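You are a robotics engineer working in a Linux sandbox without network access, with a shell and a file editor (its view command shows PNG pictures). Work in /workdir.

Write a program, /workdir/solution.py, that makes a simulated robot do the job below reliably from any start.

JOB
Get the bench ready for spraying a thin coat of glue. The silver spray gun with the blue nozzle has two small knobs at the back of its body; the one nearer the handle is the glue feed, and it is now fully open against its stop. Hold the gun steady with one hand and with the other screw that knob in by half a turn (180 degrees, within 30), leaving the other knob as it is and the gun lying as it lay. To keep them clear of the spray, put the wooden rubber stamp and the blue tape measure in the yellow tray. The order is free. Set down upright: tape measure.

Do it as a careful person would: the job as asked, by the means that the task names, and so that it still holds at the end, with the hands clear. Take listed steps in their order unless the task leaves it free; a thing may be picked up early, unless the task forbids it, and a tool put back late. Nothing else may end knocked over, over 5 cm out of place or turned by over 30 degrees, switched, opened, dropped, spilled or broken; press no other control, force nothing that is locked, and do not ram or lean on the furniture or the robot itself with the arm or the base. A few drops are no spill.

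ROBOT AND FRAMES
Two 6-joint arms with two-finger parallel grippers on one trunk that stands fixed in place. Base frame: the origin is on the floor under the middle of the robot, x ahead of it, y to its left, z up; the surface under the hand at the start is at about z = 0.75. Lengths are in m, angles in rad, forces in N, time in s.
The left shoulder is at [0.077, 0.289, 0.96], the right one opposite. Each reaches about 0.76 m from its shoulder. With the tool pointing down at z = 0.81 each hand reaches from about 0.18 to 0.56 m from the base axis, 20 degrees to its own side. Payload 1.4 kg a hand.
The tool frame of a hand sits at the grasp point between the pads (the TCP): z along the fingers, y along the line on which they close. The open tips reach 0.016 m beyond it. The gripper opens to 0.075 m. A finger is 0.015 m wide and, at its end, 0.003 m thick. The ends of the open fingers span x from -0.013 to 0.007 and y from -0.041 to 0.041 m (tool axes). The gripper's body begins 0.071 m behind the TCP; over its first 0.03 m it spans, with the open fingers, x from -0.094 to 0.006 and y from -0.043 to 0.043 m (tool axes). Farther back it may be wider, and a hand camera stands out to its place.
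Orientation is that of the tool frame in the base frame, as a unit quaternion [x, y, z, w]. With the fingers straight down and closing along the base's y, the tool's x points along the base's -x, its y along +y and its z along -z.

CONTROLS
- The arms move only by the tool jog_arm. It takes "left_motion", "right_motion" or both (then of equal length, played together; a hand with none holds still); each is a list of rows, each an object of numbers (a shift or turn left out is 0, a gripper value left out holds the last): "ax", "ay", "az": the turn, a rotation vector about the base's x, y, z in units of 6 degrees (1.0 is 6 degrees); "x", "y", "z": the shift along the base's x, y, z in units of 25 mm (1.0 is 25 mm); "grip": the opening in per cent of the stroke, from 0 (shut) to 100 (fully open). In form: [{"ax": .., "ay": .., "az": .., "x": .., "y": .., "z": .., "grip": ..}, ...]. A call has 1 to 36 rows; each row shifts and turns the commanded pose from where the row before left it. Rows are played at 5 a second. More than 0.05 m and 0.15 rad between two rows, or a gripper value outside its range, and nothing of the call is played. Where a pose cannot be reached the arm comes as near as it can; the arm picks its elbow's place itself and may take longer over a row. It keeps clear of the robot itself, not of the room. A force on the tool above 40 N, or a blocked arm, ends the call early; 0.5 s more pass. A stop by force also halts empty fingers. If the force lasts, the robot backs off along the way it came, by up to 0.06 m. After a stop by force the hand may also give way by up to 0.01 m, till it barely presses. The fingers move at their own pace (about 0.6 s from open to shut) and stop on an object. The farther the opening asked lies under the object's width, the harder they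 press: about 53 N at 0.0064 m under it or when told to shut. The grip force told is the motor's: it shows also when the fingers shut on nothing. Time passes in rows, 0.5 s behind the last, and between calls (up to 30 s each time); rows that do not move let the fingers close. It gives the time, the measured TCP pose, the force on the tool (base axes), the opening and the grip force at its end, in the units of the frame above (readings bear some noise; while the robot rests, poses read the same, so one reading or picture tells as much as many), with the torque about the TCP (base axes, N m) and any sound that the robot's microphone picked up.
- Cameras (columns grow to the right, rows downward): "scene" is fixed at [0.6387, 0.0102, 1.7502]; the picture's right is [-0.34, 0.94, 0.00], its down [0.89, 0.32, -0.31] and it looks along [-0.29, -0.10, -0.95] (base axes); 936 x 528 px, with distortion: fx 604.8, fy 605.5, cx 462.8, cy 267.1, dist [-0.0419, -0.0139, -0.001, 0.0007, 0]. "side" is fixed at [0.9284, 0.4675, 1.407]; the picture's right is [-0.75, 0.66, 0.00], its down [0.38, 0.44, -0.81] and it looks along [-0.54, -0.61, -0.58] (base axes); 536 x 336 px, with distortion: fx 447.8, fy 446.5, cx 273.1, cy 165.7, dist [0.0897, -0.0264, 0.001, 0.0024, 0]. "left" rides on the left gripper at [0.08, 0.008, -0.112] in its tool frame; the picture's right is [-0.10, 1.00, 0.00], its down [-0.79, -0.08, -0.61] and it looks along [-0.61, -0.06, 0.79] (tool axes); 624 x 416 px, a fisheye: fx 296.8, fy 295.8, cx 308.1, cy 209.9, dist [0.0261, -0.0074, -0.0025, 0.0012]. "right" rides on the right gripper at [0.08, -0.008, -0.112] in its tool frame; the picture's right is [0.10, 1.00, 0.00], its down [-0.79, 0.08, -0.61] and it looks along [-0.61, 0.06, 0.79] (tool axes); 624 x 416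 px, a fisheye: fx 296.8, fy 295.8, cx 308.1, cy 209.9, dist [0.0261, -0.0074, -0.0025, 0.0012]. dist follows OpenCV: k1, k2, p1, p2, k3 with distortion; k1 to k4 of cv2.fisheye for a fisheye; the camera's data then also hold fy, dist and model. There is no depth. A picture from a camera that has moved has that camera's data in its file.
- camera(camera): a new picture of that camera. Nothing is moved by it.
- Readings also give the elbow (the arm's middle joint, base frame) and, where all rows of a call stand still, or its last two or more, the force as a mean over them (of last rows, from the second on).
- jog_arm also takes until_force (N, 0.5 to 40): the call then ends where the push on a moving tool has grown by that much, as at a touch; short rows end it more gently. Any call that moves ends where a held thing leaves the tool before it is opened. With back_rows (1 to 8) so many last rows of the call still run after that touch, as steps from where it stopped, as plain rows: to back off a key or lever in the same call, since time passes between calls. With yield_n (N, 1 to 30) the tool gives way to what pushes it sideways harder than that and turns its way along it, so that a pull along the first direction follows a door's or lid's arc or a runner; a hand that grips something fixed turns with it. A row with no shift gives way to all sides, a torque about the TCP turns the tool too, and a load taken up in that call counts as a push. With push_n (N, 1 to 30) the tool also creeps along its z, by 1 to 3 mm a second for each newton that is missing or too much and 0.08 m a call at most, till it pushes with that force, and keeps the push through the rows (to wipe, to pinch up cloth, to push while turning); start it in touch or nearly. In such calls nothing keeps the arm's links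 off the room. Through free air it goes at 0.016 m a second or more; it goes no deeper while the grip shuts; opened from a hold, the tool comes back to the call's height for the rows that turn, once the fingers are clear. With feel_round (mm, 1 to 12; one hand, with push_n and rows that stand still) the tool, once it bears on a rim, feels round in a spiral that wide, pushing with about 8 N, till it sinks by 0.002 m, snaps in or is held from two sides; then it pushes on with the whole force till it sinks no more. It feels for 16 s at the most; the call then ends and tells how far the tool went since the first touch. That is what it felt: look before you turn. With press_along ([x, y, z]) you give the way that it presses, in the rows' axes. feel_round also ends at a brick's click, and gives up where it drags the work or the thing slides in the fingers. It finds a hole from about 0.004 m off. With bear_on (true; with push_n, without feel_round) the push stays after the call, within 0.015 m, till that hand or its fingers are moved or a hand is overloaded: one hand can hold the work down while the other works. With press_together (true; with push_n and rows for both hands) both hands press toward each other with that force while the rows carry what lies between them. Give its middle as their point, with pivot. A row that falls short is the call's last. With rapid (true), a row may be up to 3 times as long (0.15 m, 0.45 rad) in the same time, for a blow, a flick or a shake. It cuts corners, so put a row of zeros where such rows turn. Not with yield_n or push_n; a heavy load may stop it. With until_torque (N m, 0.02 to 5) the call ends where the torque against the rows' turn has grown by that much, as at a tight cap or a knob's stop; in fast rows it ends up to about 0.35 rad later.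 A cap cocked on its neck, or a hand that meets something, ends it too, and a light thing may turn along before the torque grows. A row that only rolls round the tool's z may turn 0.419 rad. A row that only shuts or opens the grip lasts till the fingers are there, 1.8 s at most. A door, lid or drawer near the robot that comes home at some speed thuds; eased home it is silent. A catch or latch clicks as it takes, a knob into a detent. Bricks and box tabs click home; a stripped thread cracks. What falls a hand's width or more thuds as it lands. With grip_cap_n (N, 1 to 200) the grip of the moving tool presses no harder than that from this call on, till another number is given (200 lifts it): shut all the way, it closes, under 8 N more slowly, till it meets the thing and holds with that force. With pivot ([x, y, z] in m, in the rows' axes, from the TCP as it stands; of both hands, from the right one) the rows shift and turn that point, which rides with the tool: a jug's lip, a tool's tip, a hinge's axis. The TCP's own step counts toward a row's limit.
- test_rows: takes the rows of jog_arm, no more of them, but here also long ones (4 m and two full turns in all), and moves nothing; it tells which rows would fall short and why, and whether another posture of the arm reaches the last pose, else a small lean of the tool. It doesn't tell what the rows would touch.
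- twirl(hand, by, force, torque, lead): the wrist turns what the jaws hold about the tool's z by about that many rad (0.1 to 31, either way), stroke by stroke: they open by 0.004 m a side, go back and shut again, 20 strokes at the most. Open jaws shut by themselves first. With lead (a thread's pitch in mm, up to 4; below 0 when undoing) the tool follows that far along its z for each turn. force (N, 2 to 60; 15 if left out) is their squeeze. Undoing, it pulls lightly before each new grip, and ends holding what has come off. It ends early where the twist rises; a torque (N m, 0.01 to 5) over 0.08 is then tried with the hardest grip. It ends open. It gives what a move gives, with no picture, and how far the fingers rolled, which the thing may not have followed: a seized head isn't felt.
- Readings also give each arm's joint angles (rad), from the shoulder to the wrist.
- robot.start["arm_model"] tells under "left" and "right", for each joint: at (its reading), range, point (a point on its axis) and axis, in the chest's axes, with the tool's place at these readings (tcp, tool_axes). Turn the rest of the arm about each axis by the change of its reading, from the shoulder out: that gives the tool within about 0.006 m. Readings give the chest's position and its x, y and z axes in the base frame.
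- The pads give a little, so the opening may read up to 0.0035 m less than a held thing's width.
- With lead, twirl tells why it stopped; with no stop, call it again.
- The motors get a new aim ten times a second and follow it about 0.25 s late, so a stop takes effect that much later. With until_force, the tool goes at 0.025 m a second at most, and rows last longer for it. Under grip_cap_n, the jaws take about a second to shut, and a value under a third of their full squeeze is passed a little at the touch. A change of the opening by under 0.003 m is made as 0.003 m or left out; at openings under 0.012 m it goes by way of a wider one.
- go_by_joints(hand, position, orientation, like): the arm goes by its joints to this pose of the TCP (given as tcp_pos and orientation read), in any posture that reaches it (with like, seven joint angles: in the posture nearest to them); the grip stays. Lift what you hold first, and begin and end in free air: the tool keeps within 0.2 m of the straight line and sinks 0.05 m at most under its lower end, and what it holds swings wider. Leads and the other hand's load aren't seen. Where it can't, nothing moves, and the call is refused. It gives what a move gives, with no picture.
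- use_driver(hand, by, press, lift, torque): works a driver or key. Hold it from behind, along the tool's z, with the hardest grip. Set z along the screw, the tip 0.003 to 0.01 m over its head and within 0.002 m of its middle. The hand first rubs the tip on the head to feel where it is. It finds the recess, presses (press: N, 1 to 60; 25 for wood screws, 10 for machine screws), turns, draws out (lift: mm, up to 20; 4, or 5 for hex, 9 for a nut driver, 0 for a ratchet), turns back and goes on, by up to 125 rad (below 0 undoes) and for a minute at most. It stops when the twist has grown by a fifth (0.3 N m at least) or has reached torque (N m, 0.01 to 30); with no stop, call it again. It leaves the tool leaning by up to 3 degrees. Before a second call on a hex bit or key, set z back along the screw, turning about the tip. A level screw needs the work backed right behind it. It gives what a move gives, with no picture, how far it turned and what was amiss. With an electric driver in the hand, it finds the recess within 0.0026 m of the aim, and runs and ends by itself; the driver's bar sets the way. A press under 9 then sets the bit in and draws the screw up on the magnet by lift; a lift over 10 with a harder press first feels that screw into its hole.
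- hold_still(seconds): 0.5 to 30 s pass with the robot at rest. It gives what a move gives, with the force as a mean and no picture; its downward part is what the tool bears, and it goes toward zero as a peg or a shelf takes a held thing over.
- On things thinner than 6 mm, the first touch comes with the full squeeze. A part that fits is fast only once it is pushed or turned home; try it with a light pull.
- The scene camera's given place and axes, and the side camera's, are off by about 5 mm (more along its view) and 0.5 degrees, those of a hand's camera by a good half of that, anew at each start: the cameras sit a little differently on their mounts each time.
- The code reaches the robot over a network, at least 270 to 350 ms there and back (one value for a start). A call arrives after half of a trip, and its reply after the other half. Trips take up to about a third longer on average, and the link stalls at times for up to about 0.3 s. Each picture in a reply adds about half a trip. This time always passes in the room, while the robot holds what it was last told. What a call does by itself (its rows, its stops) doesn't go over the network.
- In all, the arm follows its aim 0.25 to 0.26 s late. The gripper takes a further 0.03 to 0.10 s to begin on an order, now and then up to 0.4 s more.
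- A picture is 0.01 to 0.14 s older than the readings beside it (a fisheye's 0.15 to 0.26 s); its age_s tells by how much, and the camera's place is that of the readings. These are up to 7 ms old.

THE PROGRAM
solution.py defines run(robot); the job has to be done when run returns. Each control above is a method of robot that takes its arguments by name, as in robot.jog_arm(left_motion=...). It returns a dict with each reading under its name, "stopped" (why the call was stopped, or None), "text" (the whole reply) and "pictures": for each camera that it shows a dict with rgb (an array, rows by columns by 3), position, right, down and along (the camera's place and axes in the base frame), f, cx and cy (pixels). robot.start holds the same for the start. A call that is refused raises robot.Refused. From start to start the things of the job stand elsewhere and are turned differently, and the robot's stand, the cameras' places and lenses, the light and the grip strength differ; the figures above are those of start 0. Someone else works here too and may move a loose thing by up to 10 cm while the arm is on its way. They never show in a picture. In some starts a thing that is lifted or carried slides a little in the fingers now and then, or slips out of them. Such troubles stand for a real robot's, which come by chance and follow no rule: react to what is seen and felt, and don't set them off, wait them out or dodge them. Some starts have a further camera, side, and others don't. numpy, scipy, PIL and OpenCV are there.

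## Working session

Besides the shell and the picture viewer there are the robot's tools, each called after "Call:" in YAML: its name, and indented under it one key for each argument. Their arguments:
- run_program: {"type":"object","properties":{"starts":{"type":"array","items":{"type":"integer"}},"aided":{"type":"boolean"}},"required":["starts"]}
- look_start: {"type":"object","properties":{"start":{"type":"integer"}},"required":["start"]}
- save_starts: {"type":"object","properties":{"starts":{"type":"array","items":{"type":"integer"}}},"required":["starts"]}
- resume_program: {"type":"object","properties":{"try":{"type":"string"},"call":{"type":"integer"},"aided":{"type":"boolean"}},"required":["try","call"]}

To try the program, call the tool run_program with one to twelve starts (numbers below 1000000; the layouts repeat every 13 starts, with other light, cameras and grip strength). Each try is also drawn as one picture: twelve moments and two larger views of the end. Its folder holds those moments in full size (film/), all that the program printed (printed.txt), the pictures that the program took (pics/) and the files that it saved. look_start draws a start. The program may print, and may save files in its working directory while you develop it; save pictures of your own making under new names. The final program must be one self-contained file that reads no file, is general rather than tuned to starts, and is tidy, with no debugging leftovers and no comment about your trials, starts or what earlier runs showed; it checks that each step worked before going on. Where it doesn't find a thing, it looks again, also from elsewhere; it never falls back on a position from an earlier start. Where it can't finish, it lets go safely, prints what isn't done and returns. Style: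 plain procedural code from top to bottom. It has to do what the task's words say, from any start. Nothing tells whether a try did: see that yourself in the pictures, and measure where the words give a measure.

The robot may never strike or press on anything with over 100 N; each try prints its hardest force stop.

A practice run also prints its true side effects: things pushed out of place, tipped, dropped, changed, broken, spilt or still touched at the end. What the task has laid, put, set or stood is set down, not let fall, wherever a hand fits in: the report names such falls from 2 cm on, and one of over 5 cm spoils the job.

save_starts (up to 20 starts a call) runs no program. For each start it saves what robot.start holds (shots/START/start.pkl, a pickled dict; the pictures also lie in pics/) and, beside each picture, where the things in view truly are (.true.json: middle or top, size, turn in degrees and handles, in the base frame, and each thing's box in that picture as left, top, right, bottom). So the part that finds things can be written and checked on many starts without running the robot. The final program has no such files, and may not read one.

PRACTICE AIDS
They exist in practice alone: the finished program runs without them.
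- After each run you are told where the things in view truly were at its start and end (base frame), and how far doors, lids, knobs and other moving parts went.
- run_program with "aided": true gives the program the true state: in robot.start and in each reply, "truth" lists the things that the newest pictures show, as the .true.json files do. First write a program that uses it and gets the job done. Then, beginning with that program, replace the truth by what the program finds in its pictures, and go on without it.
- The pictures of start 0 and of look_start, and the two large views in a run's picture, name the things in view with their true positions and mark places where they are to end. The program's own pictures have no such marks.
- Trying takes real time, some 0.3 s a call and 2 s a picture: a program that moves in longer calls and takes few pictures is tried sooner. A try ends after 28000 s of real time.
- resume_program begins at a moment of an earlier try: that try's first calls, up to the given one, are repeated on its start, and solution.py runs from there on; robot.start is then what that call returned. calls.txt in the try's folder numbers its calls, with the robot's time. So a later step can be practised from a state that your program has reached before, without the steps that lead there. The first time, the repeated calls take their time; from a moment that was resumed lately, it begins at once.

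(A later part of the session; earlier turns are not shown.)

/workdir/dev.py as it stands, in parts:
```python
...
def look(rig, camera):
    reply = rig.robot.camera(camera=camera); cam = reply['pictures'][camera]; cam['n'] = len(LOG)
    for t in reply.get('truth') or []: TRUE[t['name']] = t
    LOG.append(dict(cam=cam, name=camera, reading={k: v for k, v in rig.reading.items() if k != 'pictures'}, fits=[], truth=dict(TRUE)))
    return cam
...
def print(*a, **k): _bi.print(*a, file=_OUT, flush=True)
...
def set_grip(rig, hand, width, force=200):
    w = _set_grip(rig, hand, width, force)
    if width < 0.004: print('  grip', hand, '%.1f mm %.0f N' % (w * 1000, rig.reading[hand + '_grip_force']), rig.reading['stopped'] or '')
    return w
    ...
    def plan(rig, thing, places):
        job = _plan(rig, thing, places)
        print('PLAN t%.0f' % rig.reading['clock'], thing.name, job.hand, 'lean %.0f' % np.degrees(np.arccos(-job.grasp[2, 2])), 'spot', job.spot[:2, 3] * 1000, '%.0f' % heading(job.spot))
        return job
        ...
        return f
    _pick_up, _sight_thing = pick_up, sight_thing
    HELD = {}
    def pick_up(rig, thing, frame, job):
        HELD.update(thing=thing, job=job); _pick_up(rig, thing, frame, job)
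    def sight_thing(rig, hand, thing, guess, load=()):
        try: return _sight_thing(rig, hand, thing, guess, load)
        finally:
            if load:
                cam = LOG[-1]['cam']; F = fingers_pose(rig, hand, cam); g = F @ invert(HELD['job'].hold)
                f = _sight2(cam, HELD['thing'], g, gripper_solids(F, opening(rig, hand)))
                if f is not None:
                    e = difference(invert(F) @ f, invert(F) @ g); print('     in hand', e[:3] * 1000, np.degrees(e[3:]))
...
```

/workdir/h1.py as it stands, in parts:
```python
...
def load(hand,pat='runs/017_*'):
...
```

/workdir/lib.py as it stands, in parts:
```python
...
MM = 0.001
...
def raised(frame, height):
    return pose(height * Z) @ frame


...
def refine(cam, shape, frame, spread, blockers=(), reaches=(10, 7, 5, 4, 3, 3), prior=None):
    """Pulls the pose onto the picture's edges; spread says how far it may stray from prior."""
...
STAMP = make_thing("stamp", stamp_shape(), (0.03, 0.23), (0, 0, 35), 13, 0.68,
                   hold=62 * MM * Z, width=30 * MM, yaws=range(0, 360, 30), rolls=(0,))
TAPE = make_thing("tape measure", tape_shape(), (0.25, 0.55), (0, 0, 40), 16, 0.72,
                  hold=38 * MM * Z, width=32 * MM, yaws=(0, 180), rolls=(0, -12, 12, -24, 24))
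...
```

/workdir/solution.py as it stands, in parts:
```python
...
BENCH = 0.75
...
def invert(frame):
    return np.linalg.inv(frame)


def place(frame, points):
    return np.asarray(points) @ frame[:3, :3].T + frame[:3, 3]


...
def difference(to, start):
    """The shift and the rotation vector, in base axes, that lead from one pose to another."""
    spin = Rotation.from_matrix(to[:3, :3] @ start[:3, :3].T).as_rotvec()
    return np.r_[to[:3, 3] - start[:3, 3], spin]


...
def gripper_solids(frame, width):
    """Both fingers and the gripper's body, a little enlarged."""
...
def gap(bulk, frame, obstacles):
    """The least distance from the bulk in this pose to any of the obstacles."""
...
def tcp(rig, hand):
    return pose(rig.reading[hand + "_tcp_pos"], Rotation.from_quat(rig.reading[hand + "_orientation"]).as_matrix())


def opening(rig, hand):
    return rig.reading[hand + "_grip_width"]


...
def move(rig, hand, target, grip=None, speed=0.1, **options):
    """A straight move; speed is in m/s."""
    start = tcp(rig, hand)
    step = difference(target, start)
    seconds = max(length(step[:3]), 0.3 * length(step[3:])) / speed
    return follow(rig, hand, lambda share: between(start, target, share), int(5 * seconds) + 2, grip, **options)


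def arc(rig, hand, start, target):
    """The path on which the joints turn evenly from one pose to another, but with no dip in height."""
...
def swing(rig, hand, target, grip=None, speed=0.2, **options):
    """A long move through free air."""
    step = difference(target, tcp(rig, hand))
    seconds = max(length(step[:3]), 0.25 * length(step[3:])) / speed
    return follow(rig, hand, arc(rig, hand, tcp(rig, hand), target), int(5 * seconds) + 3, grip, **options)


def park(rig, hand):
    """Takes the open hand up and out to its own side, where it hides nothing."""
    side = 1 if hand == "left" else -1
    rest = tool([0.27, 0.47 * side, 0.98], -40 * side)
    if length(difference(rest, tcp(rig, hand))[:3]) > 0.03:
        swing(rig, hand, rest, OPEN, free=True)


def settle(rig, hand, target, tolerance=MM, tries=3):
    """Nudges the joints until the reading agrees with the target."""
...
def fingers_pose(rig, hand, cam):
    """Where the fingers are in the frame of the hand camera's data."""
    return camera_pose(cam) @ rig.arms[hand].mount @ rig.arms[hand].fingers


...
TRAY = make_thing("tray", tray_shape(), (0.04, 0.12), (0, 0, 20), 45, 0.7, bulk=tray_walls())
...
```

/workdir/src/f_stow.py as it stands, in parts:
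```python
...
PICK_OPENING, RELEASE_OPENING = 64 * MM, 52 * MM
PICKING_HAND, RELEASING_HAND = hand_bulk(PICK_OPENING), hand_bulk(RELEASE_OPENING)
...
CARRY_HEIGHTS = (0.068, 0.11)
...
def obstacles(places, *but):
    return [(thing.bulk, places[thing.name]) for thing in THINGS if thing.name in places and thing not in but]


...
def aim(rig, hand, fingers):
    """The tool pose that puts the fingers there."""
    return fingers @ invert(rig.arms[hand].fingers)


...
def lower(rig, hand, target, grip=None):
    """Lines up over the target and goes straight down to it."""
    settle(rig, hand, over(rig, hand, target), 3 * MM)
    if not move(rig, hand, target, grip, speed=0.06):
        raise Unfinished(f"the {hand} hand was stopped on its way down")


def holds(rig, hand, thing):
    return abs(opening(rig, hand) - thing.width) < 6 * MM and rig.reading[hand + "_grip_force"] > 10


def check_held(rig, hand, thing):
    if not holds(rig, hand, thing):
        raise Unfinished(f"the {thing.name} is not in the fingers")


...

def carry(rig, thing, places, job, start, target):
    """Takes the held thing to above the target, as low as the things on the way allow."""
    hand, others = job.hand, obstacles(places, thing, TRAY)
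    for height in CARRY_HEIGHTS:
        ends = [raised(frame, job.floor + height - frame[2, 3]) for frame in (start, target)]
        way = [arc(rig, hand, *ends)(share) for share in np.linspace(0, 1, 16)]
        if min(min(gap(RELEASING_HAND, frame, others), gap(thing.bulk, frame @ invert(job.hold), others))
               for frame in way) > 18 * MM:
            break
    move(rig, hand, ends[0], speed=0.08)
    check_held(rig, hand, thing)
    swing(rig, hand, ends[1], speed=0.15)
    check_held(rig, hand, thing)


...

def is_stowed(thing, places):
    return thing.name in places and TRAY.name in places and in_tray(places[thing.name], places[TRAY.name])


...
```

```bash
cd /workdir; cat src/b_shapes.py src/g_knob.py
```

```text
# ---------------------------------------------------------------------- shapes
# Measures are in mm. A shape has marks (edges and convex parts whose outlines show
# against the bench in one shade of the picture) and solids (what can hide a mark).

def flat(corners, z):
    return np.array([(x, y, z) for x, y in corners]) * MM


def prism(corners, low, high):
    return np.vstack([flat(corners, low), flat(corners, high)])


def rod(start, end, radius, end_radius=None):
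    start, end = np.array(start, float), np.array(end, float)
    axis = (end - start) / length(end - start)
    u = np.cross(axis, Z if abs(axis[2]) < 0.9 else X)
    u /= length(u)
    angles = np.linspace(0, 2 * np.pi, 20, endpoint=False)[:, None]
    ring = np.cos(angles) * u + np.sin(angles) * np.cross(axis, u)
    return np.vstack([start + radius * ring, end + (end_radius or radius) * ring]) * MM


def ball(centre, radius):
    rings = np.linspace(-1.4, 1.4, 11)
    return np.vstack([rod(centre + radius * np.sin(a) * Z, centre + radius * np.sin(b) * Z,
                          radius * np.cos(a), radius * np.cos(b)) for a, b in zip(rings[:-1], rings[1:])])


def rounded(long, wide, radius):
    """The corners of a rectangle with rounded corners."""
    angles = np.radians(np.arange(4)[:, None] * 90 + [1, 30, 60, 89]).ravel()
    ways = np.c_[np.cos(angles), np.sin(angles)]
    return np.sign(ways) * [long / 2 - radius, wide / 2 - radius] + radius * ways


def faces(points, grow=0.0):
    planes = np.unique(ConvexHull(points).equations.round(6), axis=0)
    return planes - [0, 0, 0, grow]


def edge(points):
    """A line that runs clockwise round what stands out."""
    return SimpleNamespace(points=points, convex=False)


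def part(points, sign=1):
    """A convex part that lies above (1) or below (-1) its surroundings in shade."""
    return SimpleNamespace(points=points, convex=True, sign=sign)


def make_shape(shade, marks, solids=(), step=2.5):
    return SimpleNamespace(shade=shade, marks=marks, bodies=solids, solids=[faces(s) for s in solids],
                           step=step * MM, plain=False)


def plain_shape(shade, bodies, step=2.5):
    """A thing of one shade, of which only the silhouette shows."""
    return SimpleNamespace(shade=shade, marks=[part(b) for b in bodies], bodies=bodies,
                           solids=[faces(b, -0.3 * MM) for b in bodies], step=step * MM, plain=True)


# A finger: place along the tool's z, thickness there, and x of its far edge.
FINGER = [(16, 2.2, -5.9), (12, 3.2, -9.7), (6, 4.2, -15.2), (0, 5.3, -20.0), (-8, 6.6, -24.9),
          (-16, 8.8, -29.8), (-24, 12.3, -34.7), (-34, 16.5, -41.8), (-45, 21.1, -49.6)]
FINGER_NEAR, FINGER_GAP = 6.5, 0.6


def finger_shape(width):
    half, marks = width / MM / 2, []
    for side in (-1, 1):
        outer = [(FINGER_NEAR, side * (half + thick), z) for z, thick, _ in FINGER[::-1]]
        inner = [(x, side * (half + FINGER_GAP), z) for z, _, x in [(16, 0, FINGER_NEAR)] + FINGER]
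        marks.append(edge(np.array(outer + inner)[::-side] * MM))
    return make_shape(dark, marks, step=1.5)


def gripper_solids(frame, width):
    """Both fingers and the gripper's body, a little enlarged."""
    half = width / MM / 2
    corners = [(7, 16, 3), (-6, 16, 3), (7, 0, 6), (-21, 0, 6), (7, -60, 27), (-70, -60, 27)]
    solids = [np.array([(x, side * (half + out * thick), z) for x, z, thick in corners for out in (0, 1)]) * MM
              for side in (-1, 1)]
    solids.append(prism([(10, -45), (10, 45), (-94, 45), (-94, -45)], -100, -60))
    return [faces(place(frame, solid), 2 * MM) for solid in solids]


def gun_shapes():
    """The gun on its side (x along the glue knob's axis, y to the hook, z up), as seen from above and from the hook."""
    body = [(9, -13.4), (9, 30.9), (46.2, 30.9), (67.1, 18.9), (91, 12), (91, -13.4)]
    back = [(10.9, -14.1), (12, -41.9), (-4.4, -80.4), (-16.9, -132)]
    front = [(42.7, -14.8), (36.8, -41.9), (25.1, -80.4), (15.6, -128.5)]
    nozzle = rod((124.8, 0, 0), (135.8, 0, 0), 19)
    knobs = [rod((-20.2, -0.3, 0), (-13.3, -0.2, 0), 9.6), rod((-11.2, 20.5, 0), (-4, 20.1, 0), 9.8)]
    fittings = [part(rod((33.3, 46.9, 0.3), (57.7, 47.7, 0.2), 3)), part(rod((-3.4, -141.9, 0), (-4, -148.6, 0), 7.2), -1),
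                part(rod((110, -27.2, -0.8), (110.4, -39, -0.6), 8.9), -1)]
    solids = [prism(body[:4] + [(67.1, -13.4)], -7.8, 7.8), prism(body[3:] + [(67.1, -13.4)], -7.8, 7.8),
              rod((91, 0, 0), (124.8, 0, 0), 12, 14.5), nozzle, *knobs]
    solids += [prism([back[i], back[i + 1], front[i + 1], front[i]], -8.1, 8.1) for i in range(3)]
    above = [edge(flat([(64, -13.4)] + body[:4], 7.8)), edge(flat(front + back[::-1], 8.1)), part(nozzle)]
    aslant = [edge(flat([(9.2, 26), (10.2, 30.9), (46.2, 31)], 7.8)),
              edge(flat([(-15.5, -126), (-3.4, -80.7), (12.2, -42.3), (10.8, -14.1)], 7.4)),
              edge(flat([(41.2, -19.5), (35.6, -41.6), (25, -80.3), (22.6, -91.4)], 9.3)),
              part(rod((124.8, 0.2, -0.3), (134.2, -2.4, -1.5), 19.6)), *map(part, knobs)]
    return [make_shape(bluish, marks + fittings, solids) for marks in (above, aslant)]


def stamp_shape():
    handle = np.vstack([ball(62.5 * Z, 15.5), rod((0, 0, 35), (0, 0, 36), 7)])
    return plain_shape(wooden, [prism(rounded(62, 28, 3), 3, 21), handle, rod((0, 0, 21), (0, 0, 36), 7)])


def tape_shape():
    side = np.vstack([rounded(70, 64, 32), rounded(70, 7, 3) - [0, 28.5]])
    case = np.vstack([prism(side + [0, 32], -14, 14), prism(0.94 * side + [0, 32], -16, 16)])[:, [0, 2, 1]]
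    return plain_shape(inky, [case, rod((0, -19.5, 32), (0, 19.5, 32), 26)])


def tray_shape():
    return plain_shape(yellow, [np.vstack([flat(rounded(194, 134, 14), 1), flat(rounded(200, 140, 14), 40)])], 5)


# ---------------------------------------------------------------------- keeping clear
# A bulk is a set of boxes, each given by its low and its high corner. An obstacle is a bulk and its pose.

def make_bulk(boxes):
    grids = [np.meshgrid(*(np.linspace(a, b, int((b - a) / 0.014) + 2) for a, b in zip(*box))) for box in boxes]
    return SimpleNamespace(boxes=np.array(boxes), points=np.vstack([np.stack(g, -1).reshape(-1, 3) for g in grids]))


def hand_bulk(width):
    half = width / MM / 2
    boxes = [((-94, -half - 24, -100), (8, half + 24, -55)), ((8, -22, -130), (96, 22, -97)),
             ((-90, -45, -230), (56, 45, -130))]
    for side, (far, thick, low, high) in product((-1, 1), [(-20, 5, 0, 16), (-35, 12, -24, 0), (-55, 23, -55, -24)]):
        inner, outer = sorted([side * half, side * (half + thick)])
        boxes.append(((far, inner, low), (7, outer, high)))
    return make_bulk(np.array(boxes) * MM)


def tray_walls():
    corners = [(-98, -68), (98, -68), (98, 68), (-98, 68)]
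    walls = [prism([corners[i - 1], corners[i]], 0, 40) for i in range(4)]
    return make_bulk([(wall.min(0) - 1.5 * MM, wall.max(0) + 1.5 * MM) for wall in walls])


def gap(bulk, frame, obstacles):
    """The least distance from the bulk in this pose to any of the obstacles."""
    least = 1.0
    for other, where in obstacles:
        points = place(invert(where) @ frame, bulk.points)[:, None]
        beyond = np.maximum(other.boxes[:, 0] - points, points - other.boxes[:, 1])
        least = min(least, length(np.maximum(beyond, 0)).min())
    return least


# ---------------------------------------------------------------------- the glue knob
# The knob lies too near the bench to be taken end on. The left hand holds the gun by its hook and
# tips its back a few millimetres off the bench. The right hand takes the knob from above with the
# corners of its fingertips, behind the other knob, and rolls about the knob's axis in short strokes.
# Grasps are poses in the gun's frame.

HALF_TURN = 180
FIRST_ROLL, SWING = -8, 36
KNOB_WIDTH = (14 * MM, 19 * MM)
KNOB_OPENING = 30 * MM
HOOK_WIDTH = (4 * MM, 11 * MM)
HOOK_OPENING = 20 * MM
TIP_CORNER = np.array([-5.9, 0, 16]) * MM


def knob_grasp(roll, back=0, up=0):
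    corner = np.array([-17 - back, 0, -3 + up]) * MM
    return pose(rotation=turn(X, roll)) @ tool(corner, pitch=27) @ pose(-TIP_CORNER)


def hook_grasp(back=0):
    return tool(np.array([45, 47, 1]) * MM, pitch=12, roll=-50) @ pose(np.array([3, 0, -10.5 - back]) * MM)


def tipped(gun, degrees=11.5):
    """The gun turned about the line on which its nozzle and its handle rest."""
    rest = pose(np.array([130, 0, -19]) * MM)
    return gun @ rest @ pose(rotation=turn((X + Y) / np.sqrt(2), degrees)) @ invert(rest)


def roll_of(fingers):
    return np.degrees(np.arctan2(fingers[2, 1], fingers[1, 1]))


def miss(fingers, grasp):
    """How far the fingertips are off a grasp, in mm: along the gun, across the jaws and upward."""
    return (place(fingers, TIP_CORNER) - place(grasp, TIP_CORNER)) @ turn(X, roll_of(grasp)) / MM


def fit_gun(cam, shape, guess, blockers, afar):
    """The best fit close to the guess. The search is widened from afar, or where that fit is poor."""
    image = shaded(cam, shape.shade)
    fits = [refine(cam, shape, start, [5 * MM] * 3 + [0.015] * 3, blockers, prior=guess)
            for start in [guess] + match(cam, image, shape, [guess], 24, 2, blockers, level=False)]
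    best = max(fits, key=lambda fit: fit.support)
    if afar or best.support < 0.42:
        fits = [refine(cam, shape, start, [12 * MM] * 3 + [0.06] * 3, blockers)
                for start in match(cam, image, shape, variants(cam, guess), 70, 2, blockers, level=False)[:6]]
        best = max([best] + [fit for fit in fits if fit.support > best.support + 0.03], key=lambda fit: fit.support)
    return best


def sight_gun(rig, hand, gun, afar=False):
    """The gun as this hand's camera places it, and the pose of the fingers on the gun."""
    shape, least = (GUN_FROM_HOOK, 0.48) if hand == "left" else (GUN_FROM_ABOVE, 0.38)
    for _ in range(2):
        cam = look(rig, hand)
        fingers = fingers_pose(rig, hand, cam)
        blockers = gripper_solids(fingers, opening(rig, hand))
        if hand == "right":
            blockers += gripper_solids(gun @ hook_grasp(), opening(rig, "left"))
        found = fit_gun(cam, shape, gun, blockers, afar)
        if found.support > least:
            return found.frame, invert(found.frame) @ fingers
        afar = True
    raise Unfinished(f"the {hand} hand's camera has lost the gun")


def on_gun(rig, hand, gun, grasp):
    return aim(rig, hand, gun @ grasp)


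def steer(rig, hand, gun, grasp, tolerance, grip=None, speed=0.06, tries=4):
    """Brings the fingers to a pose on the gun by sight; gives the gun and whether they got there."""
    move(rig, hand, on_gun(rig, hand, gun, grasp), grip, speed)
    for attempt in range(tries):
        if attempt:
            settle(rig, hand, on_gun(rig, hand, gun, grasp), min(tolerance) * MM / 2, tries=2)
        gun, fingers = sight_gun(rig, hand, gun)
        if np.all(abs(miss(fingers, grasp)) < tolerance):
            return gun, True
    return gun, False


def hold_gun(rig, gun):
    """Pinches the gun's hook with the left hand; gives the gun as that hand sees it."""
    swing(rig, "left", raised(on_gun(rig, "left", gun, hook_grasp(60)), 0.09), free=True)
    gun, _ = sight_gun(rig, "left", gun, afar=True)
    move(rig, "left", on_gun(rig, "left", gun, hook_grasp(60)), free=True)
    gun, _ = sight_gun(rig, "left", gun, afar=True)
    gun, _ = steer(rig, "left", gun, hook_grasp(30), (5, 5, 5), grip=HOOK_OPENING)
    for _ in range(4):
        gun, _ = steer(rig, "left", gun, hook_grasp(13), (3, 2.5, 3))
        gun, there = steer(rig, "left", gun, hook_grasp(), (4.5, 3, 2), speed=0.03, tries=3)
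        if there and HOOK_WIDTH[0] < set_grip(rig, "left", 0, 35) < HOOK_WIDTH[1]:
            return gun
        set_grip(rig, "left", HOOK_OPENING)
    raise Unfinished("the gun's hook could not be gripped")


def stroke(rig, gun, bend, degrees):
    """One grip and turn of the knob. Gives the gun and the angle by which the knob has turned.

    bend is how far the arm's readings stray from the truth over a full swing.
    """
    gun, _ = steer(rig, "right", gun, knob_grasp(FIRST_ROLL, 9), (3, 4, 4))
    gun, there = steer(rig, "right", gun, knob_grasp(FIRST_ROLL), (1.8, 2.5, 3), speed=0.02)
    turned = 0.0
    if there and KNOB_WIDTH[0] < set_grip(rig, "right", 0, 20) < KNOB_WIDTH[1]:
        before = invert(gun) @ tcp(rig, "right") @ rig.arms["right"].fingers
        end = advance(gun, bend * degrees / SWING)
        follow(rig, "right", lambda share: on_gun(
            rig, "right", between(gun, end, share), pose(rotation=turn(X, share * degrees)) @ before), 12)
        turned = roll_of(invert(end) @ tcp(rig, "right")) - roll_of(before)
        if opening(rig, "right") < KNOB_WIDTH[0]:
            turned /= 2
    set_grip(rig, "right", KNOB_OPENING)
    move(rig, "right", on_gun(rig, "right", advance(gun, bend * turned / SWING), knob_grasp(FIRST_ROLL + turned, 12)),
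         speed=0.03)
    move(rig, "right", on_gun(rig, "right", gun, knob_grasp(FIRST_ROLL, 12)))
    set_grip(rig, "right", OPEN)
    return gun, turned


def turn_knob(rig, gun):
    for up in (110, 50):
        swing(rig, "right", on_gun(rig, "right", gun, knob_grasp(0, 25, up)), free=True)
        gun, _ = sight_gun(rig, "right", gun, afar=True)
    ahead, _ = steer(rig, "right", gun, knob_grasp(FIRST_ROLL + SWING, 12, 16), (5, 5, 4))
    gun, _ = steer(rig, "right", ahead, knob_grasp(FIRST_ROLL, 12, 16), (5, 5, 4))
    bend = difference(ahead, gun)
    for _ in range(8):
        left = HALF_TURN - rig.turned
        if left < 7:
            return
        if not HOOK_WIDTH[0] < opening(rig, "left") < HOOK_WIDTH[1]:
            raise Unfinished("the gun has slipped from the left hand")
        gun, turned = stroke(rig, gun, bend, min(SWING, left))
        rig.turned += turned
    raise Unfinished("the knob could not be turned all the way")


def back_off(rig, hand, *shifts):
    for shift in shifts:
        move(rig, hand, pose(shift) @ tcp(rig, hand), speed=0.06)
    park(rig, hand)


def work_knob(rig, gun):
    """One go at the knob. However it ends, the gun is laid back and both hands are taken away."""
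    try:
        seen = hold_gun(rig, gun)
        lying = tcp(rig, "left")
        try:
            lifted = tipped(seen) @ invert(seen) @ lying
            move(rig, "left", lifted, speed=0.02)
            settle(rig, "left", lifted, 1.5 * MM)
            turn_knob(rig, tipped(gun))
        finally:
            if tcp(rig, "right")[2, 3] < BENCH + 0.15:
                set_grip(rig, "right", max(KNOB_OPENING, opening(rig, "right")))
                back_off(rig, "right", -0.012 * gun[:3, 0] + 0.01 * Z, 0.11 * Z)
            park(rig, "right")
            move(rig, "left", lying, speed=0.02)
            settle(rig, "left", lying, 1.5 * MM)
    finally:
        set_grip(rig, "left", max(HOOK_OPENING, opening(rig, "left")))
        back_off(rig, "left", -0.04 * tcp(rig, "left")[:3, 2], 0.11 * Z)


def feed_is_set(rig):
    return abs(rig.turned - HALF_TURN) < 15


def set_glue_feed(rig, places):
    """Gives where the things are once the knob is turned, or after five goes at it."""
    for _ in range(5):
        if feed_is_set(rig):
            break
        try:
            if GUN.name in places:
                work_knob(rig, places[GUN.name])
        except Unfinished as trouble:
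            print(f"Looking again: {trouble}.")
        places = survey(rig)
    return places
```

```bash
cd /workdir; cat src/[a-z]_*.py > lib.py; cat > k1.py <<'E'
import pickle,glob,sys
from lib import *
np.set_printoptions(precision=1,suppress=True)
for d in sorted(glob.glob('runs/021_*')):
    L=pickle.load(open(d+'/log.pkl','rb')); out=[]
    for i,e in enumerate(L):
        if e['name']=='scene' or not e['fits']: continue
        n=[len(f['blockers']) for f in e['fits']]
        w=e['reading'][e['name']+'_grip_width']
        if max(n)>3 and 3 in n and 0.025<w<0.036 and e['reading'][e['name']+'_grip_force']>30:
            f=[f for f in e['fits'] if len(f['blockers'])==3][0]
            thing=TAPE if w>0.0305 else STAMP
            g=f['start']; cam=e['cam']
            fits=[refine(cam,thing.shape,raised(g,-depth),[3*MM,3*MM,8*MM,.05,.05,.05],f['blockers'],(16,12,8,6,4,3,3)) for depth in (0,.012,.024,.036)]
            b=max(fits,key=lambda x:x.support)
            out.append('%s %.1f(%.2f)'%(thing.name[:2],(g[2,3]-b.frame[2,3])*1000,b.support))
    print(d[-3:],out)
E
python3 k1.py
```

```text
300 ['ta 2.6(0.77)', 'ta 4.5(0.78)', 'st 6.9(0.71)', 'st 6.2(0.75)']
301 ['ta 2.6(0.76)', 'ta 1.5(0.80)', 'st 0.7(0.60)', 'st 2.0(0.72)']
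302 ['ta -1.2(0.85)', 'ta -1.4(0.88)', 'st 0.0(0.71)', 'st 3.2(0.71)']
303 ['ta 3.2(0.94)', 'ta 3.0(0.92)', 'st 1.7(0.61)', 'st 8.2(0.71)']
304 ['ta -0.7(0.82)', 'ta 1.6(0.76)', 'st 3.2(0.76)', 'st 3.8(0.76)']
305 ['ta -0.5(0.73)', 'ta -0.5(0.76)', 'st 7.5(0.65)', 'st 7.7(0.62)']
306 ['ta -2.4(0.86)', 'ta -2.7(0.77)', 'st 10.0(0.77)', 'st 11.2(0.73)']
307 ['ta 32.3(0.84)', 'ta 2.0(0.76)', 'ta 0.2(0.78)', 'st 1.2(0.76)', 'st -1.5(0.72)']
308 ['ta 9.1(0.85)', 'ta 9.0(0.87)', 'st -4.9(0.84)', 'st 0.4(0.79)']
309 ['ta -0.1(0.69)', 'ta -0.1(0.70)', 'st 4.3(0.65)', 'st 3.1(0.60)']
310 ['ta 2.7(0.79)', 'ta -0.3(0.82)', 'st -4.1(0.84)', 'st 1.6(0.85)']
311 ['ta 1.2(0.82)', 'ta 1.2(0.86)', 'st 0.1(0.55)', 'st -2.8(0.69)']
```

```bash
cd /workdir; python3 - <<'E'
import re
p='src/f_stow.py'; s=open(p).read()
a=s.index('def carry('); b=s.index('def is_stowed(')
s=s[:a]+'''def slippage(rig, thing, job):
    """How far the held thing has slid down in the fingers, as the hand's camera shows it."""
    check_held(rig, job.hand, thing)
    cam = look(rig, job.hand)
    fingers = fingers_pose(rig, job.hand, cam)
    gripped, blockers = fingers @ invert(job.hold), gripper_solids(fingers, opening(rig, job.hand))
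    fits = [refine(cam, thing.shape, raised(gripped, -depth * MM), [3 * MM, 3 * MM, 8 * MM, 0.05, 0.05, 0.05],
                   blockers, (16, 12, 8, 6, 4, 3, 3)) for depth in (0, 12, 24, 36)]
    return max(0.0, gripped[2, 3] - max(fits, key=lambda fit: fit.support).frame[2, 3])


def carry(rig, thing, places, job, target):
    """Takes the held thing to above the target, as low as the things on the way allow; gives its slippage."""
    hand, others = job.hand, obstacles(places, thing, TRAY)
    for height in CARRY_HEIGHTS:
        start, end = (raised(frame, job.home[2, 3] + height - frame[2, 3]) for frame in (tcp(rig, hand), target))
        way = map(arc(rig, hand, start, end), np.linspace(0, 1, 16))
        if min(min(gap(RELEASING_HAND, frame, others), gap(thing.bulk, frame @ invert(job.hold), others))
               for frame in way) > 18 * MM:
            break
    move(rig, hand, start, speed=0.08)
    slid = slippage(rig, thing, job)
    if slid > 6 * MM:
        move(rig, hand, raised(start, slid), speed=0.08)
        check_held(rig, hand, thing)
    swing(rig, hand, raised(end, slid), speed=0.12)
    return slippage(rig, thing, job)


def set_down(rig, hand, target, slid):
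    """Lowers the load until the arm feels it stand, then opens the fingers."""
    for height in np.arange(slid - 2 * MM, -24 * MM, -7 * MM):
        goal = raised(target, height)
        if not move(rig, hand, goal, speed=0.03) or tcp(rig, hand)[2, 3] - goal[2, 3] > 3.5 * MM:
            break
    move(rig, hand, tcp(rig, hand))
    set_grip(rig, hand, RELEASE_OPENING)


def put_in_tray(rig, thing, places, job):
    hand, tray, spot = job.hand, places[TRAY.name], job.spot @ job.hold
    slid = carry(rig, thing, places, job, aim(rig, hand, tray @ spot))
    load = [place(invert(raised(job.hold, slid)), body) for body in thing.shape.bodies]
    tray = sight_thing(rig, hand, TRAY, tray, load)
    lower(rig, hand, raised(aim(rig, hand, tray @ spot), slid + 0.018))
    tray = sight_thing(rig, hand, TRAY, tray, load)
    settle(rig, hand, raised(aim(rig, hand, tray @ spot), slid + 0.014), 3 * MM)
    check_held(rig, hand, thing)
    set_down(rig, hand, aim(rig, hand, tray @ spot), slid)


def put_back(rig, thing, places, job):
    slid = carry(rig, thing, places, job, job.home)
    lower(rig, job.hand, raised(job.home, slid + 0.014))
    set_down(rig, job.hand, job.home, slid)


def fetch(rig, thing, places):
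    """One go at taking the thing to the tray. If that fails with the thing in hand, it is put back."""
    job = plan(rig, thing, places)
    hand = job.hand
    try:
        pick_up(rig, thing, places[thing.name], job)
        job.home = tcp(rig, hand)
        try:
            put_in_tray(rig, thing, places, job)
        finally:
            if holds(rig, hand, thing):
                put_back(rig, thing, places, job)
    finally:
        move(rig, hand, raised(tcp(rig, hand), max(0, BENCH + 0.14 - tcp(rig, hand)[2, 3])), speed=0.08)
        park(rig, hand)


'''+s[b:]
open(p,'w').write(s)
p='dev.py'; s=open(p).read()
a=s.index('    _pick_up, _sight_thing')
s=s[:a]+'''    _slippage = slippage
    def slippage(rig, thing, job):
        d = _slippage(rig, thing, job); print('     slid %.0f' % (d * 1000)); return d
    def set_down(rig, hand, target, slid):
        _set_down(rig, hand, target, slid); print('  set down: ended', difference(tcp(rig, hand), target)[:3] * 1000)
'''
open(p,'w').write(s)
E
cat src/[a-z]_*.py dev.py > solution.py; python3 -c "import ast;ast.parse(open('solution.py').read())"
```

```text
(no output)
```

Call:
run_program:
  starts: [307,303,400,401,402,403,404,405,406,407,408,409]

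```text
start 307: the program ran to its end; ended at 335 s after 147 calls; force stops 0; side effects: none; picture: runs/022_start307/film.png
truly, at the start (base frame, m): glue spray gun middle [0.618, -0.128, 0.771], turned 21.0 degrees; glue flow knob middle [0.527, -0.111, 0.765], turned to 360.0 degrees (shut 0.0, open 360.0); check stamp middle [0.306, -0.194, 0.789], turned 151.0 degrees; pad tray top [0.298, -0.006, 0.754], turned -91.0 degrees; tape measure middle [0.431, 0.041, 0.783], turned -22.0 degrees; heel pad tray middle [0.298, -0.006, 0.77], turned -91.0 degrees; spray width knob middle [0.527, -0.088, 0.765], turned to 180.0 degrees (shut 0.0, open 180.0); spray gun trigger middle [0.624, -0.126, 0.771], turned to -0.0 degrees (shut 0.0, open 16.0)
truly, at the end (base frame, m): glue spray gun middle [0.618, -0.129, 0.771], turned 22.0 degrees; glue flow knob middle [0.528, -0.113, 0.765], turned to 183.2 degrees (shut 0.0, open 360.0); check stamp middle [0.3, -0.048, 0.793], turned 175.0 degrees; pad tray top [0.298, -0.006, 0.754], turned -91.0 degrees; tape measure middle [0.297, 0.038, 0.787], turned -47.0 degrees; blue air hose middle [0.591, -0.649, 0.797]
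truly, parts that move: glue flow knob turns from 0 (shut) to 360 (open) degrees: 360 at the start, 183.2 to 360 on the way, 183.2 at the end; spray width knob turns from 0 (shut) to 180 (open) degrees: 180 at the start, 180 to 180 on the way, 180 at the end; spray gun trigger turns from 0 (shut) to 16 (open) degrees: -0 at the start, -0 to -0 on the way, -0 at the end

start 303: the program ran to its end; ended at 352 s after 148 calls; force stops 0; side effects: none; picture: runs/022_start303/film.png
truly, at the start (base frame, m): glue spray gun middle [0.668, -0.078, 0.771], turned 21.0 degrees; glue flow knob middle [0.577, -0.061, 0.765], turned to 360.0 degrees (shut 0.0, open 360.0); check stamp middle [0.39, -0.214, 0.789], turned 159.0 degrees; pad tray top [0.339, 0.103, 0.754], turned -24.0 degrees; tape measure middle [0.508, 0.202, 0.783], turned -60.0 degrees; heel pad tray middle [0.339, 0.103, 0.77], turned -24.0 degrees; spray width knob middle [0.577, -0.039, 0.765], turned to 180.0 degrees (shut 0.0, open 180.0); spray gun trigger middle [0.674, -0.076, 0.771], turned to -0.0 degrees (shut 0.0, open 16.0)
truly, at the end (base frame, m): glue spray gun middle [0.67, -0.08, 0.771], turned 21.0 degrees; glue flow knob middle [0.579, -0.063, 0.765], turned to 182.8 degrees (shut 0.0, open 360.0); check stamp middle [0.295, 0.126, 0.793], turned -115.0 degrees; pad tray top [0.341, 0.102, 0.754], turned -24.0 degrees; tape measure middle [0.382, 0.086, 0.787], turned -24.0 degrees; blue air hose middle [0.641, -0.598, 0.797]; heel pad tray middle [0.341, 0.102, 0.77], turned -24.0 degrees
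truly, parts that move: glue flow knob turns from 0 (shut) to 360 (open) degrees: 360 at the start, 182.8 to 360 on the way, 182.8 at the end; spray width knob turns from 0 (shut) to 180 (open) degrees: 180 at the start, 180 to 180 on the way, 180 at the end; spray gun trigger turns from 0 (shut) to 16 (open) degrees: -0 at the start, -0 to -0 on the way, -0 at the end

start 400: the program ran to its end; ended at 365 s after 156 calls; force stops 0; side effects: none; picture: runs/022_start400/film.png
truly, at the start (base frame, m): glue spray gun middle [0.618, -0.128, 0.771], turned 21.0 degrees; glue flow knob middle [0.527, -0.111, 0.765], turned to 360.0 degrees (shut 0.0, open 360.0); check stamp middle [0.442, -0.127, 0.789], turned -76.0 degrees; pad tray top [0.336, 0.145, 0.754], turned -99.0 degrees; tape measure middle [0.442, -0.016, 0.783], turned -174.0 degrees; heel pad tray middle [0.336, 0.145, 0.77], turned -99.0 degrees; spray width knob middle [0.527, -0.088, 0.765], turned to 180.0 degrees (shut 0.0, open 180.0); blue air hose middle [0.591, -0.649, 0.797]
truly, at the end (base frame, m): glue spray gun middle [0.618, -0.129, 0.771], turned 22.0 degrees; glue flow knob middle [0.528, -0.113, 0.765], turned to 182.6 degrees (shut 0.0, open 360.0); check stamp middle [0.344, 0.202, 0.793], turned -23.0 degrees; pad tray top [0.336, 0.145, 0.754], turned -99.0 degrees; tape measure middle [0.331, 0.105, 0.787], turned -100.0 degrees; heel pad tray middle [0.336, 0.145, 0.77], turned -99.0 degrees; blue air hose middle [0.591, -0.649, 0.797]
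truly, parts that move: glue flow knob turns from 0 (shut) to 360 (open) degrees: 360 at the start, 182.5 to 360 on the way, 182.6 at the end; spray width knob turns from 0 (shut) to 180 (open) degrees: 180 at the start, 180 to 180 on the way, 180 at the end; spray gun trigger turns from 0 (shut) to 16 (open) degrees: -0 at the start, -0 to -0 on the way, -0 at the end

start 401: the program ran to its end; ended at 350 s after 155 calls; force stops 0; side effects: none; picture: runs/022_start401/film.png
truly, at the start (base frame, m): glue spray gun middle [0.618, -0.127, 0.771], turned 21.0 degrees; glue flow knob middle [0.527, -0.111, 0.765], turned to 360.0 degrees (shut 0.0, open 360.0); check stamp middle [0.263, -0.006, 0.789], turned -21.0 degrees; pad tray top [0.294, 0.151, 0.754], turned 79.0 degrees; tape measure middle [0.431, 0.155, 0.783], turned -47.0 degrees; heel pad tray middle [0.294, 0.151, 0.77], turned 79.0 degrees; blue air hose middle [0.591, -0.649, 0.797]; blue crate lid middle [0.658, -0.495, 0.757], turned -90.0 degrees; spray width knob middle [0.527, -0.088, 0.765], turned to 180.0 degrees (shut 0.0, open 180.0); woven sack of foam blanks middle [0.709, -0.491, 0.824], turned -89.0 degrees; medium foam insole middle [0.696, 0.176, 0.755], turned -179.0 degrees; medium foam insole middle [0.7, 0.179, 0.758], turned -180.0 degrees; yellow glue hose middle [0.769, -0.456, 0.901]
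truly, at the end (base frame, m): glue spray gun middle [0.619, -0.129, 0.771], turned 21.0 degrees; glue flow knob middle [0.528, -0.112, 0.765], turned to 183.1 degrees (shut 0.0, open 360.0); check stamp middle [0.284, 0.108, 0.793], turned -12.0 degrees; pad tray top [0.294, 0.151, 0.754], turned 79.0 degrees; tape measure middle [0.3, 0.189, 0.787], turned -10.0 degrees; heel pad tray middle [0.294, 0.151, 0.77], turned 79.0 degrees; blue air hose middle [0.591, -0.649, 0.797]
truly, parts that move: glue flow knob turns from 0 (shut) to 360 (open) degrees: 360 at the start, 183.1 to 360 on the way, 183.1 at the end; spray width knob turns from 0 (shut) to 180 (open) degrees: 180 at the start, 180 to 180 on the way, 180 at the end; spray gun trigger turns from 0 (shut) to 16 (open) degrees: -0 at the start, -0 to -0 on the way, -0 at the end

start 402: the program ran to its end; ended at 367 s after 161 calls; force stops 0; side effects: none; picture: runs/022_start402/film.png
truly, at the start (base frame, m): glue spray gun middle [0.618, -0.127, 0.771], turned 21.0 degrees; glue flow knob middle [0.527, -0.111, 0.765], turned to 360.0 degrees (shut 0.0, open 360.0); check stamp middle [0.423, -0.204, 0.789], turned 151.0 degrees; pad tray top [0.299, 0.151, 0.754], turned -41.0 degrees; tape measure middle [0.397, -0.03, 0.783], turned 32.0 degrees; heel pad tray middle [0.299, 0.151, 0.77], turned -41.0 degrees; blue air hose middle [0.591, -0.649, 0.797]; spray width knob middle [0.527, -0.088, 0.765], turned to 180.0 degrees (shut 0.0, open 180.0); blue crate lid middle [0.658, -0.495, 0.757], turned -90.0 degrees; woven sack of foam blanks middle [0.709, -0.491, 0.824], turned -89.0 degrees; spray gun trigger middle [0.624, -0.126, 0.771], turned to -0.0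 degrees (shut 0.0, open 16.0); medium foam insole middle [0.696, 0.176, 0.755], turned -179.0 degrees; medium foam insole middle [0.7, 0.179, 0.758], turned -180.0 degrees
truly, at the end (base frame, m): glue spray gun middle [0.617, -0.13, 0.771], turned 23.0 degrees; glue flow knob middle [0.526, -0.116, 0.765], turned to 181.0 degrees (shut 0.0, open 360.0); check stamp middle [0.27, 0.177, 0.793], turned -132.0 degrees; pad tray top [0.299, 0.151, 0.754], turned -41.0 degrees; tape measure middle [0.315, 0.119, 0.787], turned 63.0 degrees; heel pad tray middle [0.299, 0.151, 0.77], turned -41.0 degrees; blue air hose middle [0.591, -0.648, 0.797]; blue crate lid middle [0.658, -0.495, 0.757], turned -90.0 degrees
truly, parts that move: glue flow knob turns from 0 (shut) to 360 (open) degrees: 360 at the start, 181 to 360 on the way, 181 at the end; spray width knob turns from 0 (shut) to 180 (open) degrees: 180 at the start, 180 to 180 on the way, 180 at the end; spray gun trigger turns from 0 (shut) to 16 (open) degrees: -0 at the start, -0 to -0 on the way, -0 at the end

start 403: the program ran to its end; ended at 353 s after 148 calls; force stops 0; side effects: none; picture: runs/022_start403/film.png
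truly, at the start (base frame, m): glue spray gun middle [0.618, -0.128, 0.771], turned 21.0 degrees; glue flow knob middle [0.527, -0.111, 0.765], turned to 360.0 degrees (shut 0.0, open 360.0); check stamp middle [0.349, -0.141, 0.789], turned -112.0 degrees; pad tray top [0.372, 0.037, 0.754], turned 174.0 degrees; tape measure middle [0.448, 0.185, 0.783], turned 161.0 degrees; heel pad tray middle [0.372, 0.037, 0.77], turned 174.0 degrees; spray width knob middle [0.527, -0.088, 0.765], turned to 180.0 degrees (shut 0.0, open 180.0); spray gun trigger middle [0.624, -0.126, 0.771], turned to -0.0 degrees (shut 0.0, open 16.0); medium foam insole middle [0.696, 0.176, 0.755], turned -179.0 degrees; medium foam insole middle [0.7, 0.179, 0.758], turned -180.0 degrees
truly, at the end (base frame, m): glue spray gun middle [0.618, -0.13, 0.771], turned 22.0 degrees; glue flow knob middle [0.527, -0.114, 0.765], turned to 181.4 degrees (shut 0.0, open 360.0); check stamp middle [0.313, 0.028, 0.793], turned -95.0 degrees; pad tray top [0.372, 0.037, 0.754], turned 174.0 degrees; tape measure middle [0.368, 0.044, 0.787], turned 69.0 degrees; blue air hose middle [0.591, -0.649, 0.797]; blue crate lid middle [0.658, -0.495, 0.757], turned -90.0 degrees
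truly, parts that move: glue flow knob turns from 0 (shut) to 360 (open) degrees: 360 at the start, 181.4 to 360 on the way, 181.4 at the end; spray width knob turns from 0 (shut) to 180 (open) degrees: 180 at the start, 180 to 180 on the way, 180 at the end; spray gun trigger turns from 0 (shut) to 16 (open) degrees: -0 at the start, -0 to -0 on the way, -0 at the end

start 404: the program ran to its end; ended at 358 s after 153 calls; force stops 0; side effects: none; picture: runs/022_start404/film.png
truly, at the start (base frame, m): glue spray gun middle [0.618, -0.128, 0.771], turned 21.0 degrees; glue flow knob middle [0.527, -0.111, 0.765], turned to 360.0 degrees (shut 0.0, open 360.0); check stamp middle [0.304, -0.244, 0.789], turned -137.0 degrees; pad tray top [0.33, -0.047, 0.754], turned -101.0 degrees; tape measure middle [0.405, 0.149, 0.783], turned -94.0 degrees; heel pad tray middle [0.33, -0.047, 0.77], turned -101.0 degrees; spray width knob middle [0.527, -0.088, 0.765], turned to 180.0 degrees (shut 0.0, open 180.0); spray gun trigger middle [0.624, -0.126, 0.771], turned to -0.0 degrees (shut 0.0, open 16.0); medium foam insole middle [0.696, 0.176, 0.755], turned -179.0 degrees; crumpled film scrap middle [0.718, -0.259, 0.755]; medium foam insole middle [0.7, 0.179, 0.758], turned -180.0 degrees
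truly, at the end (base frame, m): glue spray gun middle [0.62, -0.13, 0.771], turned 21.0 degrees; glue flow knob middle [0.529, -0.112, 0.765], turned to 182.2 degrees (shut 0.0, open 360.0); check stamp middle [0.319, -0.107, 0.793], turned -26.0 degrees; pad tray top [0.33, -0.047, 0.754], turned -101.0 degrees; tape measure middle [0.337, -0.006, 0.787], turned -101.0 degrees; blue air hose middle [0.591, -0.649, 0.797]; blue crate lid middle [0.658, -0.495, 0.757], turned -90.0 degrees
truly, parts that move: glue flow knob turns from 0 (shut) to 360 (open) degrees: 360 at the start, 182.2 to 360 on the way, 182.2 at the end; spray width knob turns from 0 (shut) to 180 (open) degrees: 180 at the start, 180 to 180 on the way, 180 at the end; spray gun trigger turns from 0 (shut) to 16 (open) degrees: -0 at the start, -0 to -0 on the way, -0 at the end

start 405: the program ran to its end; ended at 439 s after 190 calls; force stops 0; side effects: tape measure tipped; picture: runs/022_start405/film.png
truly, at the start (base frame, m): glue spray gun middle [0.618, -0.128, 0.771], turned 21.0 degrees; glue flow knob middle [0.527, -0.111, 0.765], turned to 360.0 degrees (shut 0.0, open 360.0); check stamp middle [0.39, -0.107, 0.789], turned -27.0 degrees; pad tray top [0.289, 0.061, 0.754], turned 114.0 degrees; tape measure middle [0.448, 0.083, 0.783], turned -122.0 degrees; heel pad tray middle [0.289, 0.061, 0.77], turned 114.0 degrees; spray width knob middle [0.527, -0.088, 0.765], turned to 180.0 degrees (shut 0.0, open 180.0); spray gun trigger middle [0.624, -0.126, 0.771], turned to -0.0 degrees (shut 0.0, open 16.0); crumpled film scrap middle [0.718, -0.259, 0.755]
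truly, at the end (base frame, m): glue spray gun middle [0.62, -0.13, 0.771], turned 21.0 degrees; glue flow knob middle [0.53, -0.113, 0.765], turned to 187.1 degrees (shut 0.0, open 360.0); check stamp middle [0.243, 0.092, 0.793], turned 18.0 degrees; pad tray top [0.276, 0.058, 0.754], turned 111.0 degrees; tape measure middle [0.284, 0.028, 0.788], turned -66.0 degrees; blue air hose middle [0.591, -0.649, 0.797]
truly, parts that move: glue flow knob turns from 0 (shut) to 360 (open) degrees: 360 at the start, 187.1 to 360 on the way, 187.1 at the end; spray width knob turns from 0 (shut) to 180 (open) degrees: 180 at the start, 180 to 180 on the way, 180 at the end; spray gun trigger turns from 0 (shut) to 16 (open) degrees: -0 at the start, -0 to -0 on the way, -0 at the end

start 406: the program ran to its end; ended at 347 s after 151 calls; force stops 0; side effects: none; picture: runs/022_start406/film.png
truly, at the start (base frame, m): glue spray gun middle [0.618, -0.128, 0.771], turned 21.0 degrees; glue flow knob middle [0.527, -0.111, 0.765], turned to 360.0 degrees (shut 0.0, open 360.0); check stamp middle [0.27, -0.102, 0.789], turned -1.0 degrees; pad tray top [0.314, 0.139, 0.754], turned -95.0 degrees; tape measure middle [0.457, 0.086, 0.783], turned -99.0 degrees; heel pad tray middle [0.314, 0.139, 0.77], turned -95.0 degrees; blue air hose middle [0.591, -0.649, 0.797]; spray width knob middle [0.527, -0.088, 0.765], turned to 180.0 degrees (shut 0.0, open 180.0); blue crate lid middle [0.658, -0.495, 0.757], turned -90.0 degrees; woven sack of foam blanks middle [0.708, -0.491, 0.824], turned -89.0 degrees; medium foam insole middle [0.696, 0.176, 0.755], turned -179.0 degrees; medium foam insole middle [0.7, 0.179, 0.758], turned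 -180.0 degrees; yellow glue hose middle [0.769, -0.456, 0.901]; spray gun trigger middle [0.624, -0.126, 0.771], turned to -0.0 degrees (shut 0.0, open 16.0)
truly, at the end (base frame, m): glue spray gun middle [0.618, -0.128, 0.771], turned 21.0 degrees; glue flow knob middle [0.527, -0.111, 0.765], turned to 185.0 degrees (shut 0.0, open 360.0); check stamp middle [0.313, 0.091, 0.793], turned 26.0 degrees; pad tray top [0.314, 0.139, 0.754], turned -95.0 degrees; tape measure middle [0.308, 0.182, 0.787], turned -5.0 degrees; heel pad tray middle [0.314, 0.139, 0.77], turned -95.0 degrees; blue air hose middle [0.59, -0.649, 0.797]
truly, parts that move: glue flow knob turns from 0 (shut) to 360 (open) degrees: 360 at the start, 185 to 360 on the way, 185 at the end; spray width knob turns from 0 (shut) to 180 (open) degrees: 180 at the start, 180 to 180 on the way, 180 at the end; spray gun trigger turns from 0 (shut) to 16 (open) degrees: -0 at the start, -0 to -0 on the way, -0 at the end

start 407: the program ran to its end; ended at 356 s after 146 calls; force stops 0; side effects: none; picture: runs/022_start407/film.png
truly, at the start (base frame, m): glue spray gun middle [0.668, -0.078, 0.771], turned 21.0 degrees; glue flow knob middle [0.577, -0.061, 0.765], turned to 360.0 degrees (shut 0.0, open 360.0); check stamp middle [0.39, -0.214, 0.789], turned 159.0 degrees; pad tray top [0.339, 0.103, 0.754], turned -24.0 degrees; tape measure middle [0.508, 0.202, 0.783], turned -60.0 degrees; heel pad tray middle [0.339, 0.103, 0.77], turned -24.0 degrees; spray width knob middle [0.577, -0.039, 0.765], turned to 180.0 degrees (shut 0.0, open 180.0); spray gun trigger middle [0.674, -0.076, 0.771], turned to -0.0 degrees (shut 0.0, open 16.0)
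truly, at the end (base frame, m): glue spray gun middle [0.669, -0.079, 0.771], turned 21.0 degrees; glue flow knob middle [0.579, -0.063, 0.765], turned to 183.6 degrees (shut 0.0, open 360.0); check stamp middle [0.285, 0.112, 0.793], turned 68.0 degrees; pad tray top [0.339, 0.103, 0.754], turned -24.0 degrees; tape measure middle [0.376, 0.089, 0.787], turned -25.0 degrees; blue air hose middle [0.641, -0.599, 0.797]; heel pad tray middle [0.339, 0.103, 0.77], turned -24.0 degrees
truly, parts that move: glue flow knob turns from 0 (shut) to 360 (open) degrees: 360 at the start, 183.6 to 360 on the way, 183.6 at the end; spray width knob turns from 0 (shut) to 180 (open) degrees: 180 at the start, 180 to 180 on the way, 180 at the end; spray gun trigger turns from 0 (shut) to 16 (open) degrees: -0 at the start, -0 to -0 on the way, -0 at the end

start 408: the program ran to its end; ended at 347 s after 148 calls; force stops 0; side effects: none; picture: runs/022_start408/film.png
truly, at the start (base frame, m): glue spray gun middle [0.618, -0.078, 0.771], turned 21.0 degrees; glue flow knob middle [0.527, -0.061, 0.765], turned to 360.0 degrees (shut 0.0, open 360.0); check stamp middle [0.397, -0.08, 0.789], turned 10.0 degrees; pad tray top [0.266, 0.05, 0.754], turned 85.0 degrees; tape measure middle [0.449, 0.045, 0.783], turned -128.0 degrees; heel pad tray middle [0.266, 0.05, 0.77], turned 85.0 degrees; blue air hose middle [0.591, -0.599, 0.797]; spray width knob middle [0.527, -0.038, 0.765], turned to 180.0 degrees (shut 0.0, open 180.0); blue crate lid middle [0.658, -0.445, 0.757], turned -90.0 degrees; woven sack of foam blanks middle [0.708, -0.441, 0.824], turned -89.0 degrees; spray gun trigger middle [0.624, -0.076, 0.771], turned to -0.0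 degrees (shut 0.0, open 16.0)
truly, at the end (base frame, m): glue spray gun middle [0.619, -0.079, 0.771], turned 21.0 degrees; glue flow knob middle [0.528, -0.061, 0.765], turned to 182.4 degrees (shut 0.0, open 360.0); check stamp middle [0.262, 0.007, 0.793], turned 25.0 degrees; pad tray top [0.266, 0.05, 0.754], turned 85.0 degrees; tape measure middle [0.268, 0.09, 0.787], turned -5.0 degrees; blue air hose middle [0.591, -0.599, 0.797]; blue crate lid middle [0.658, -0.445, 0.757], turned -90.0 degrees
truly, parts that move: glue flow knob turns from 0 (shut) to 360 (open) degrees: 360 at the start, 182.4 to 360 on the way, 182.4 at the end; spray width knob turns from 0 (shut) to 180 (open) degrees: 180 at the start, 180 to 180 on the way, 180 at the end; spray gun trigger turns from 0 (shut) to 16 (open) degrees: -0 at the start, -0 to -0 on the way, -0 at the end

start 409: the program ran to its end; ended at 475 s after 210 calls; force stops 0; side effects: none; picture: runs/022_start409/film.png
truly, at the start (base frame, m): glue spray gun middle [0.618, -0.128, 0.771], turned 21.0 degrees; glue flow knob middle [0.527, -0.111, 0.765], turned to 360.0 degrees (shut 0.0, open 360.0); check stamp middle [0.27, -0.099, 0.789], turned -93.0 degrees; pad tray top [0.295, 0.134, 0.754], turned -24.0 degrees; tape measure middle [0.441, -0.027, 0.783], turned 116.0 degrees; heel pad tray middle [0.295, 0.134, 0.77], turned -24.0 degrees; spray width knob middle [0.527, -0.088, 0.765], turned to 180.0 degrees (shut 0.0, open 180.0); medium foam insole middle [0.696, 0.176, 0.755], turned -179.0 degrees; medium foam insole middle [0.7, 0.179, 0.758], turned -180.0 degrees; blue air hose middle [0.591, -0.649, 0.797]; spray gun trigger middle [0.624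, -0.126, 0.771], turned to -0.0 degrees (shut 0.0, open 16.0)
truly, at the end (base frame, m): glue spray gun middle [0.611, -0.125, 0.771], turned 23.0 degrees; glue flow knob middle [0.52, -0.11, 0.765], turned to 182.2 degrees (shut 0.0, open 360.0); check stamp middle [0.222, 0.166, 0.793], turned -113.0 degrees; pad tray top [0.295, 0.134, 0.754], turned -24.0 degrees; tape measure middle [0.323, 0.126, 0.787], turned 156.0 degrees; heel pad tray middle [0.295, 0.134, 0.77], turned -24.0 degrees; blue air hose middle [0.59, -0.649, 0.797]
truly, parts that move: glue flow knob turns from 0 (shut) to 360 (open) degrees: 360 at the start, 182.2 to 360 on the way, 182.2 at the end; spray width knob turns from 0 (shut) to 180 (open) degrees: 180 at the start, 180 to 180 on the way, 180 at the end; spray gun trigger turns from 0 (shut) to 16 (open) degrees: -0 at the start, -0 to -0 on the way, -0 at the end
```

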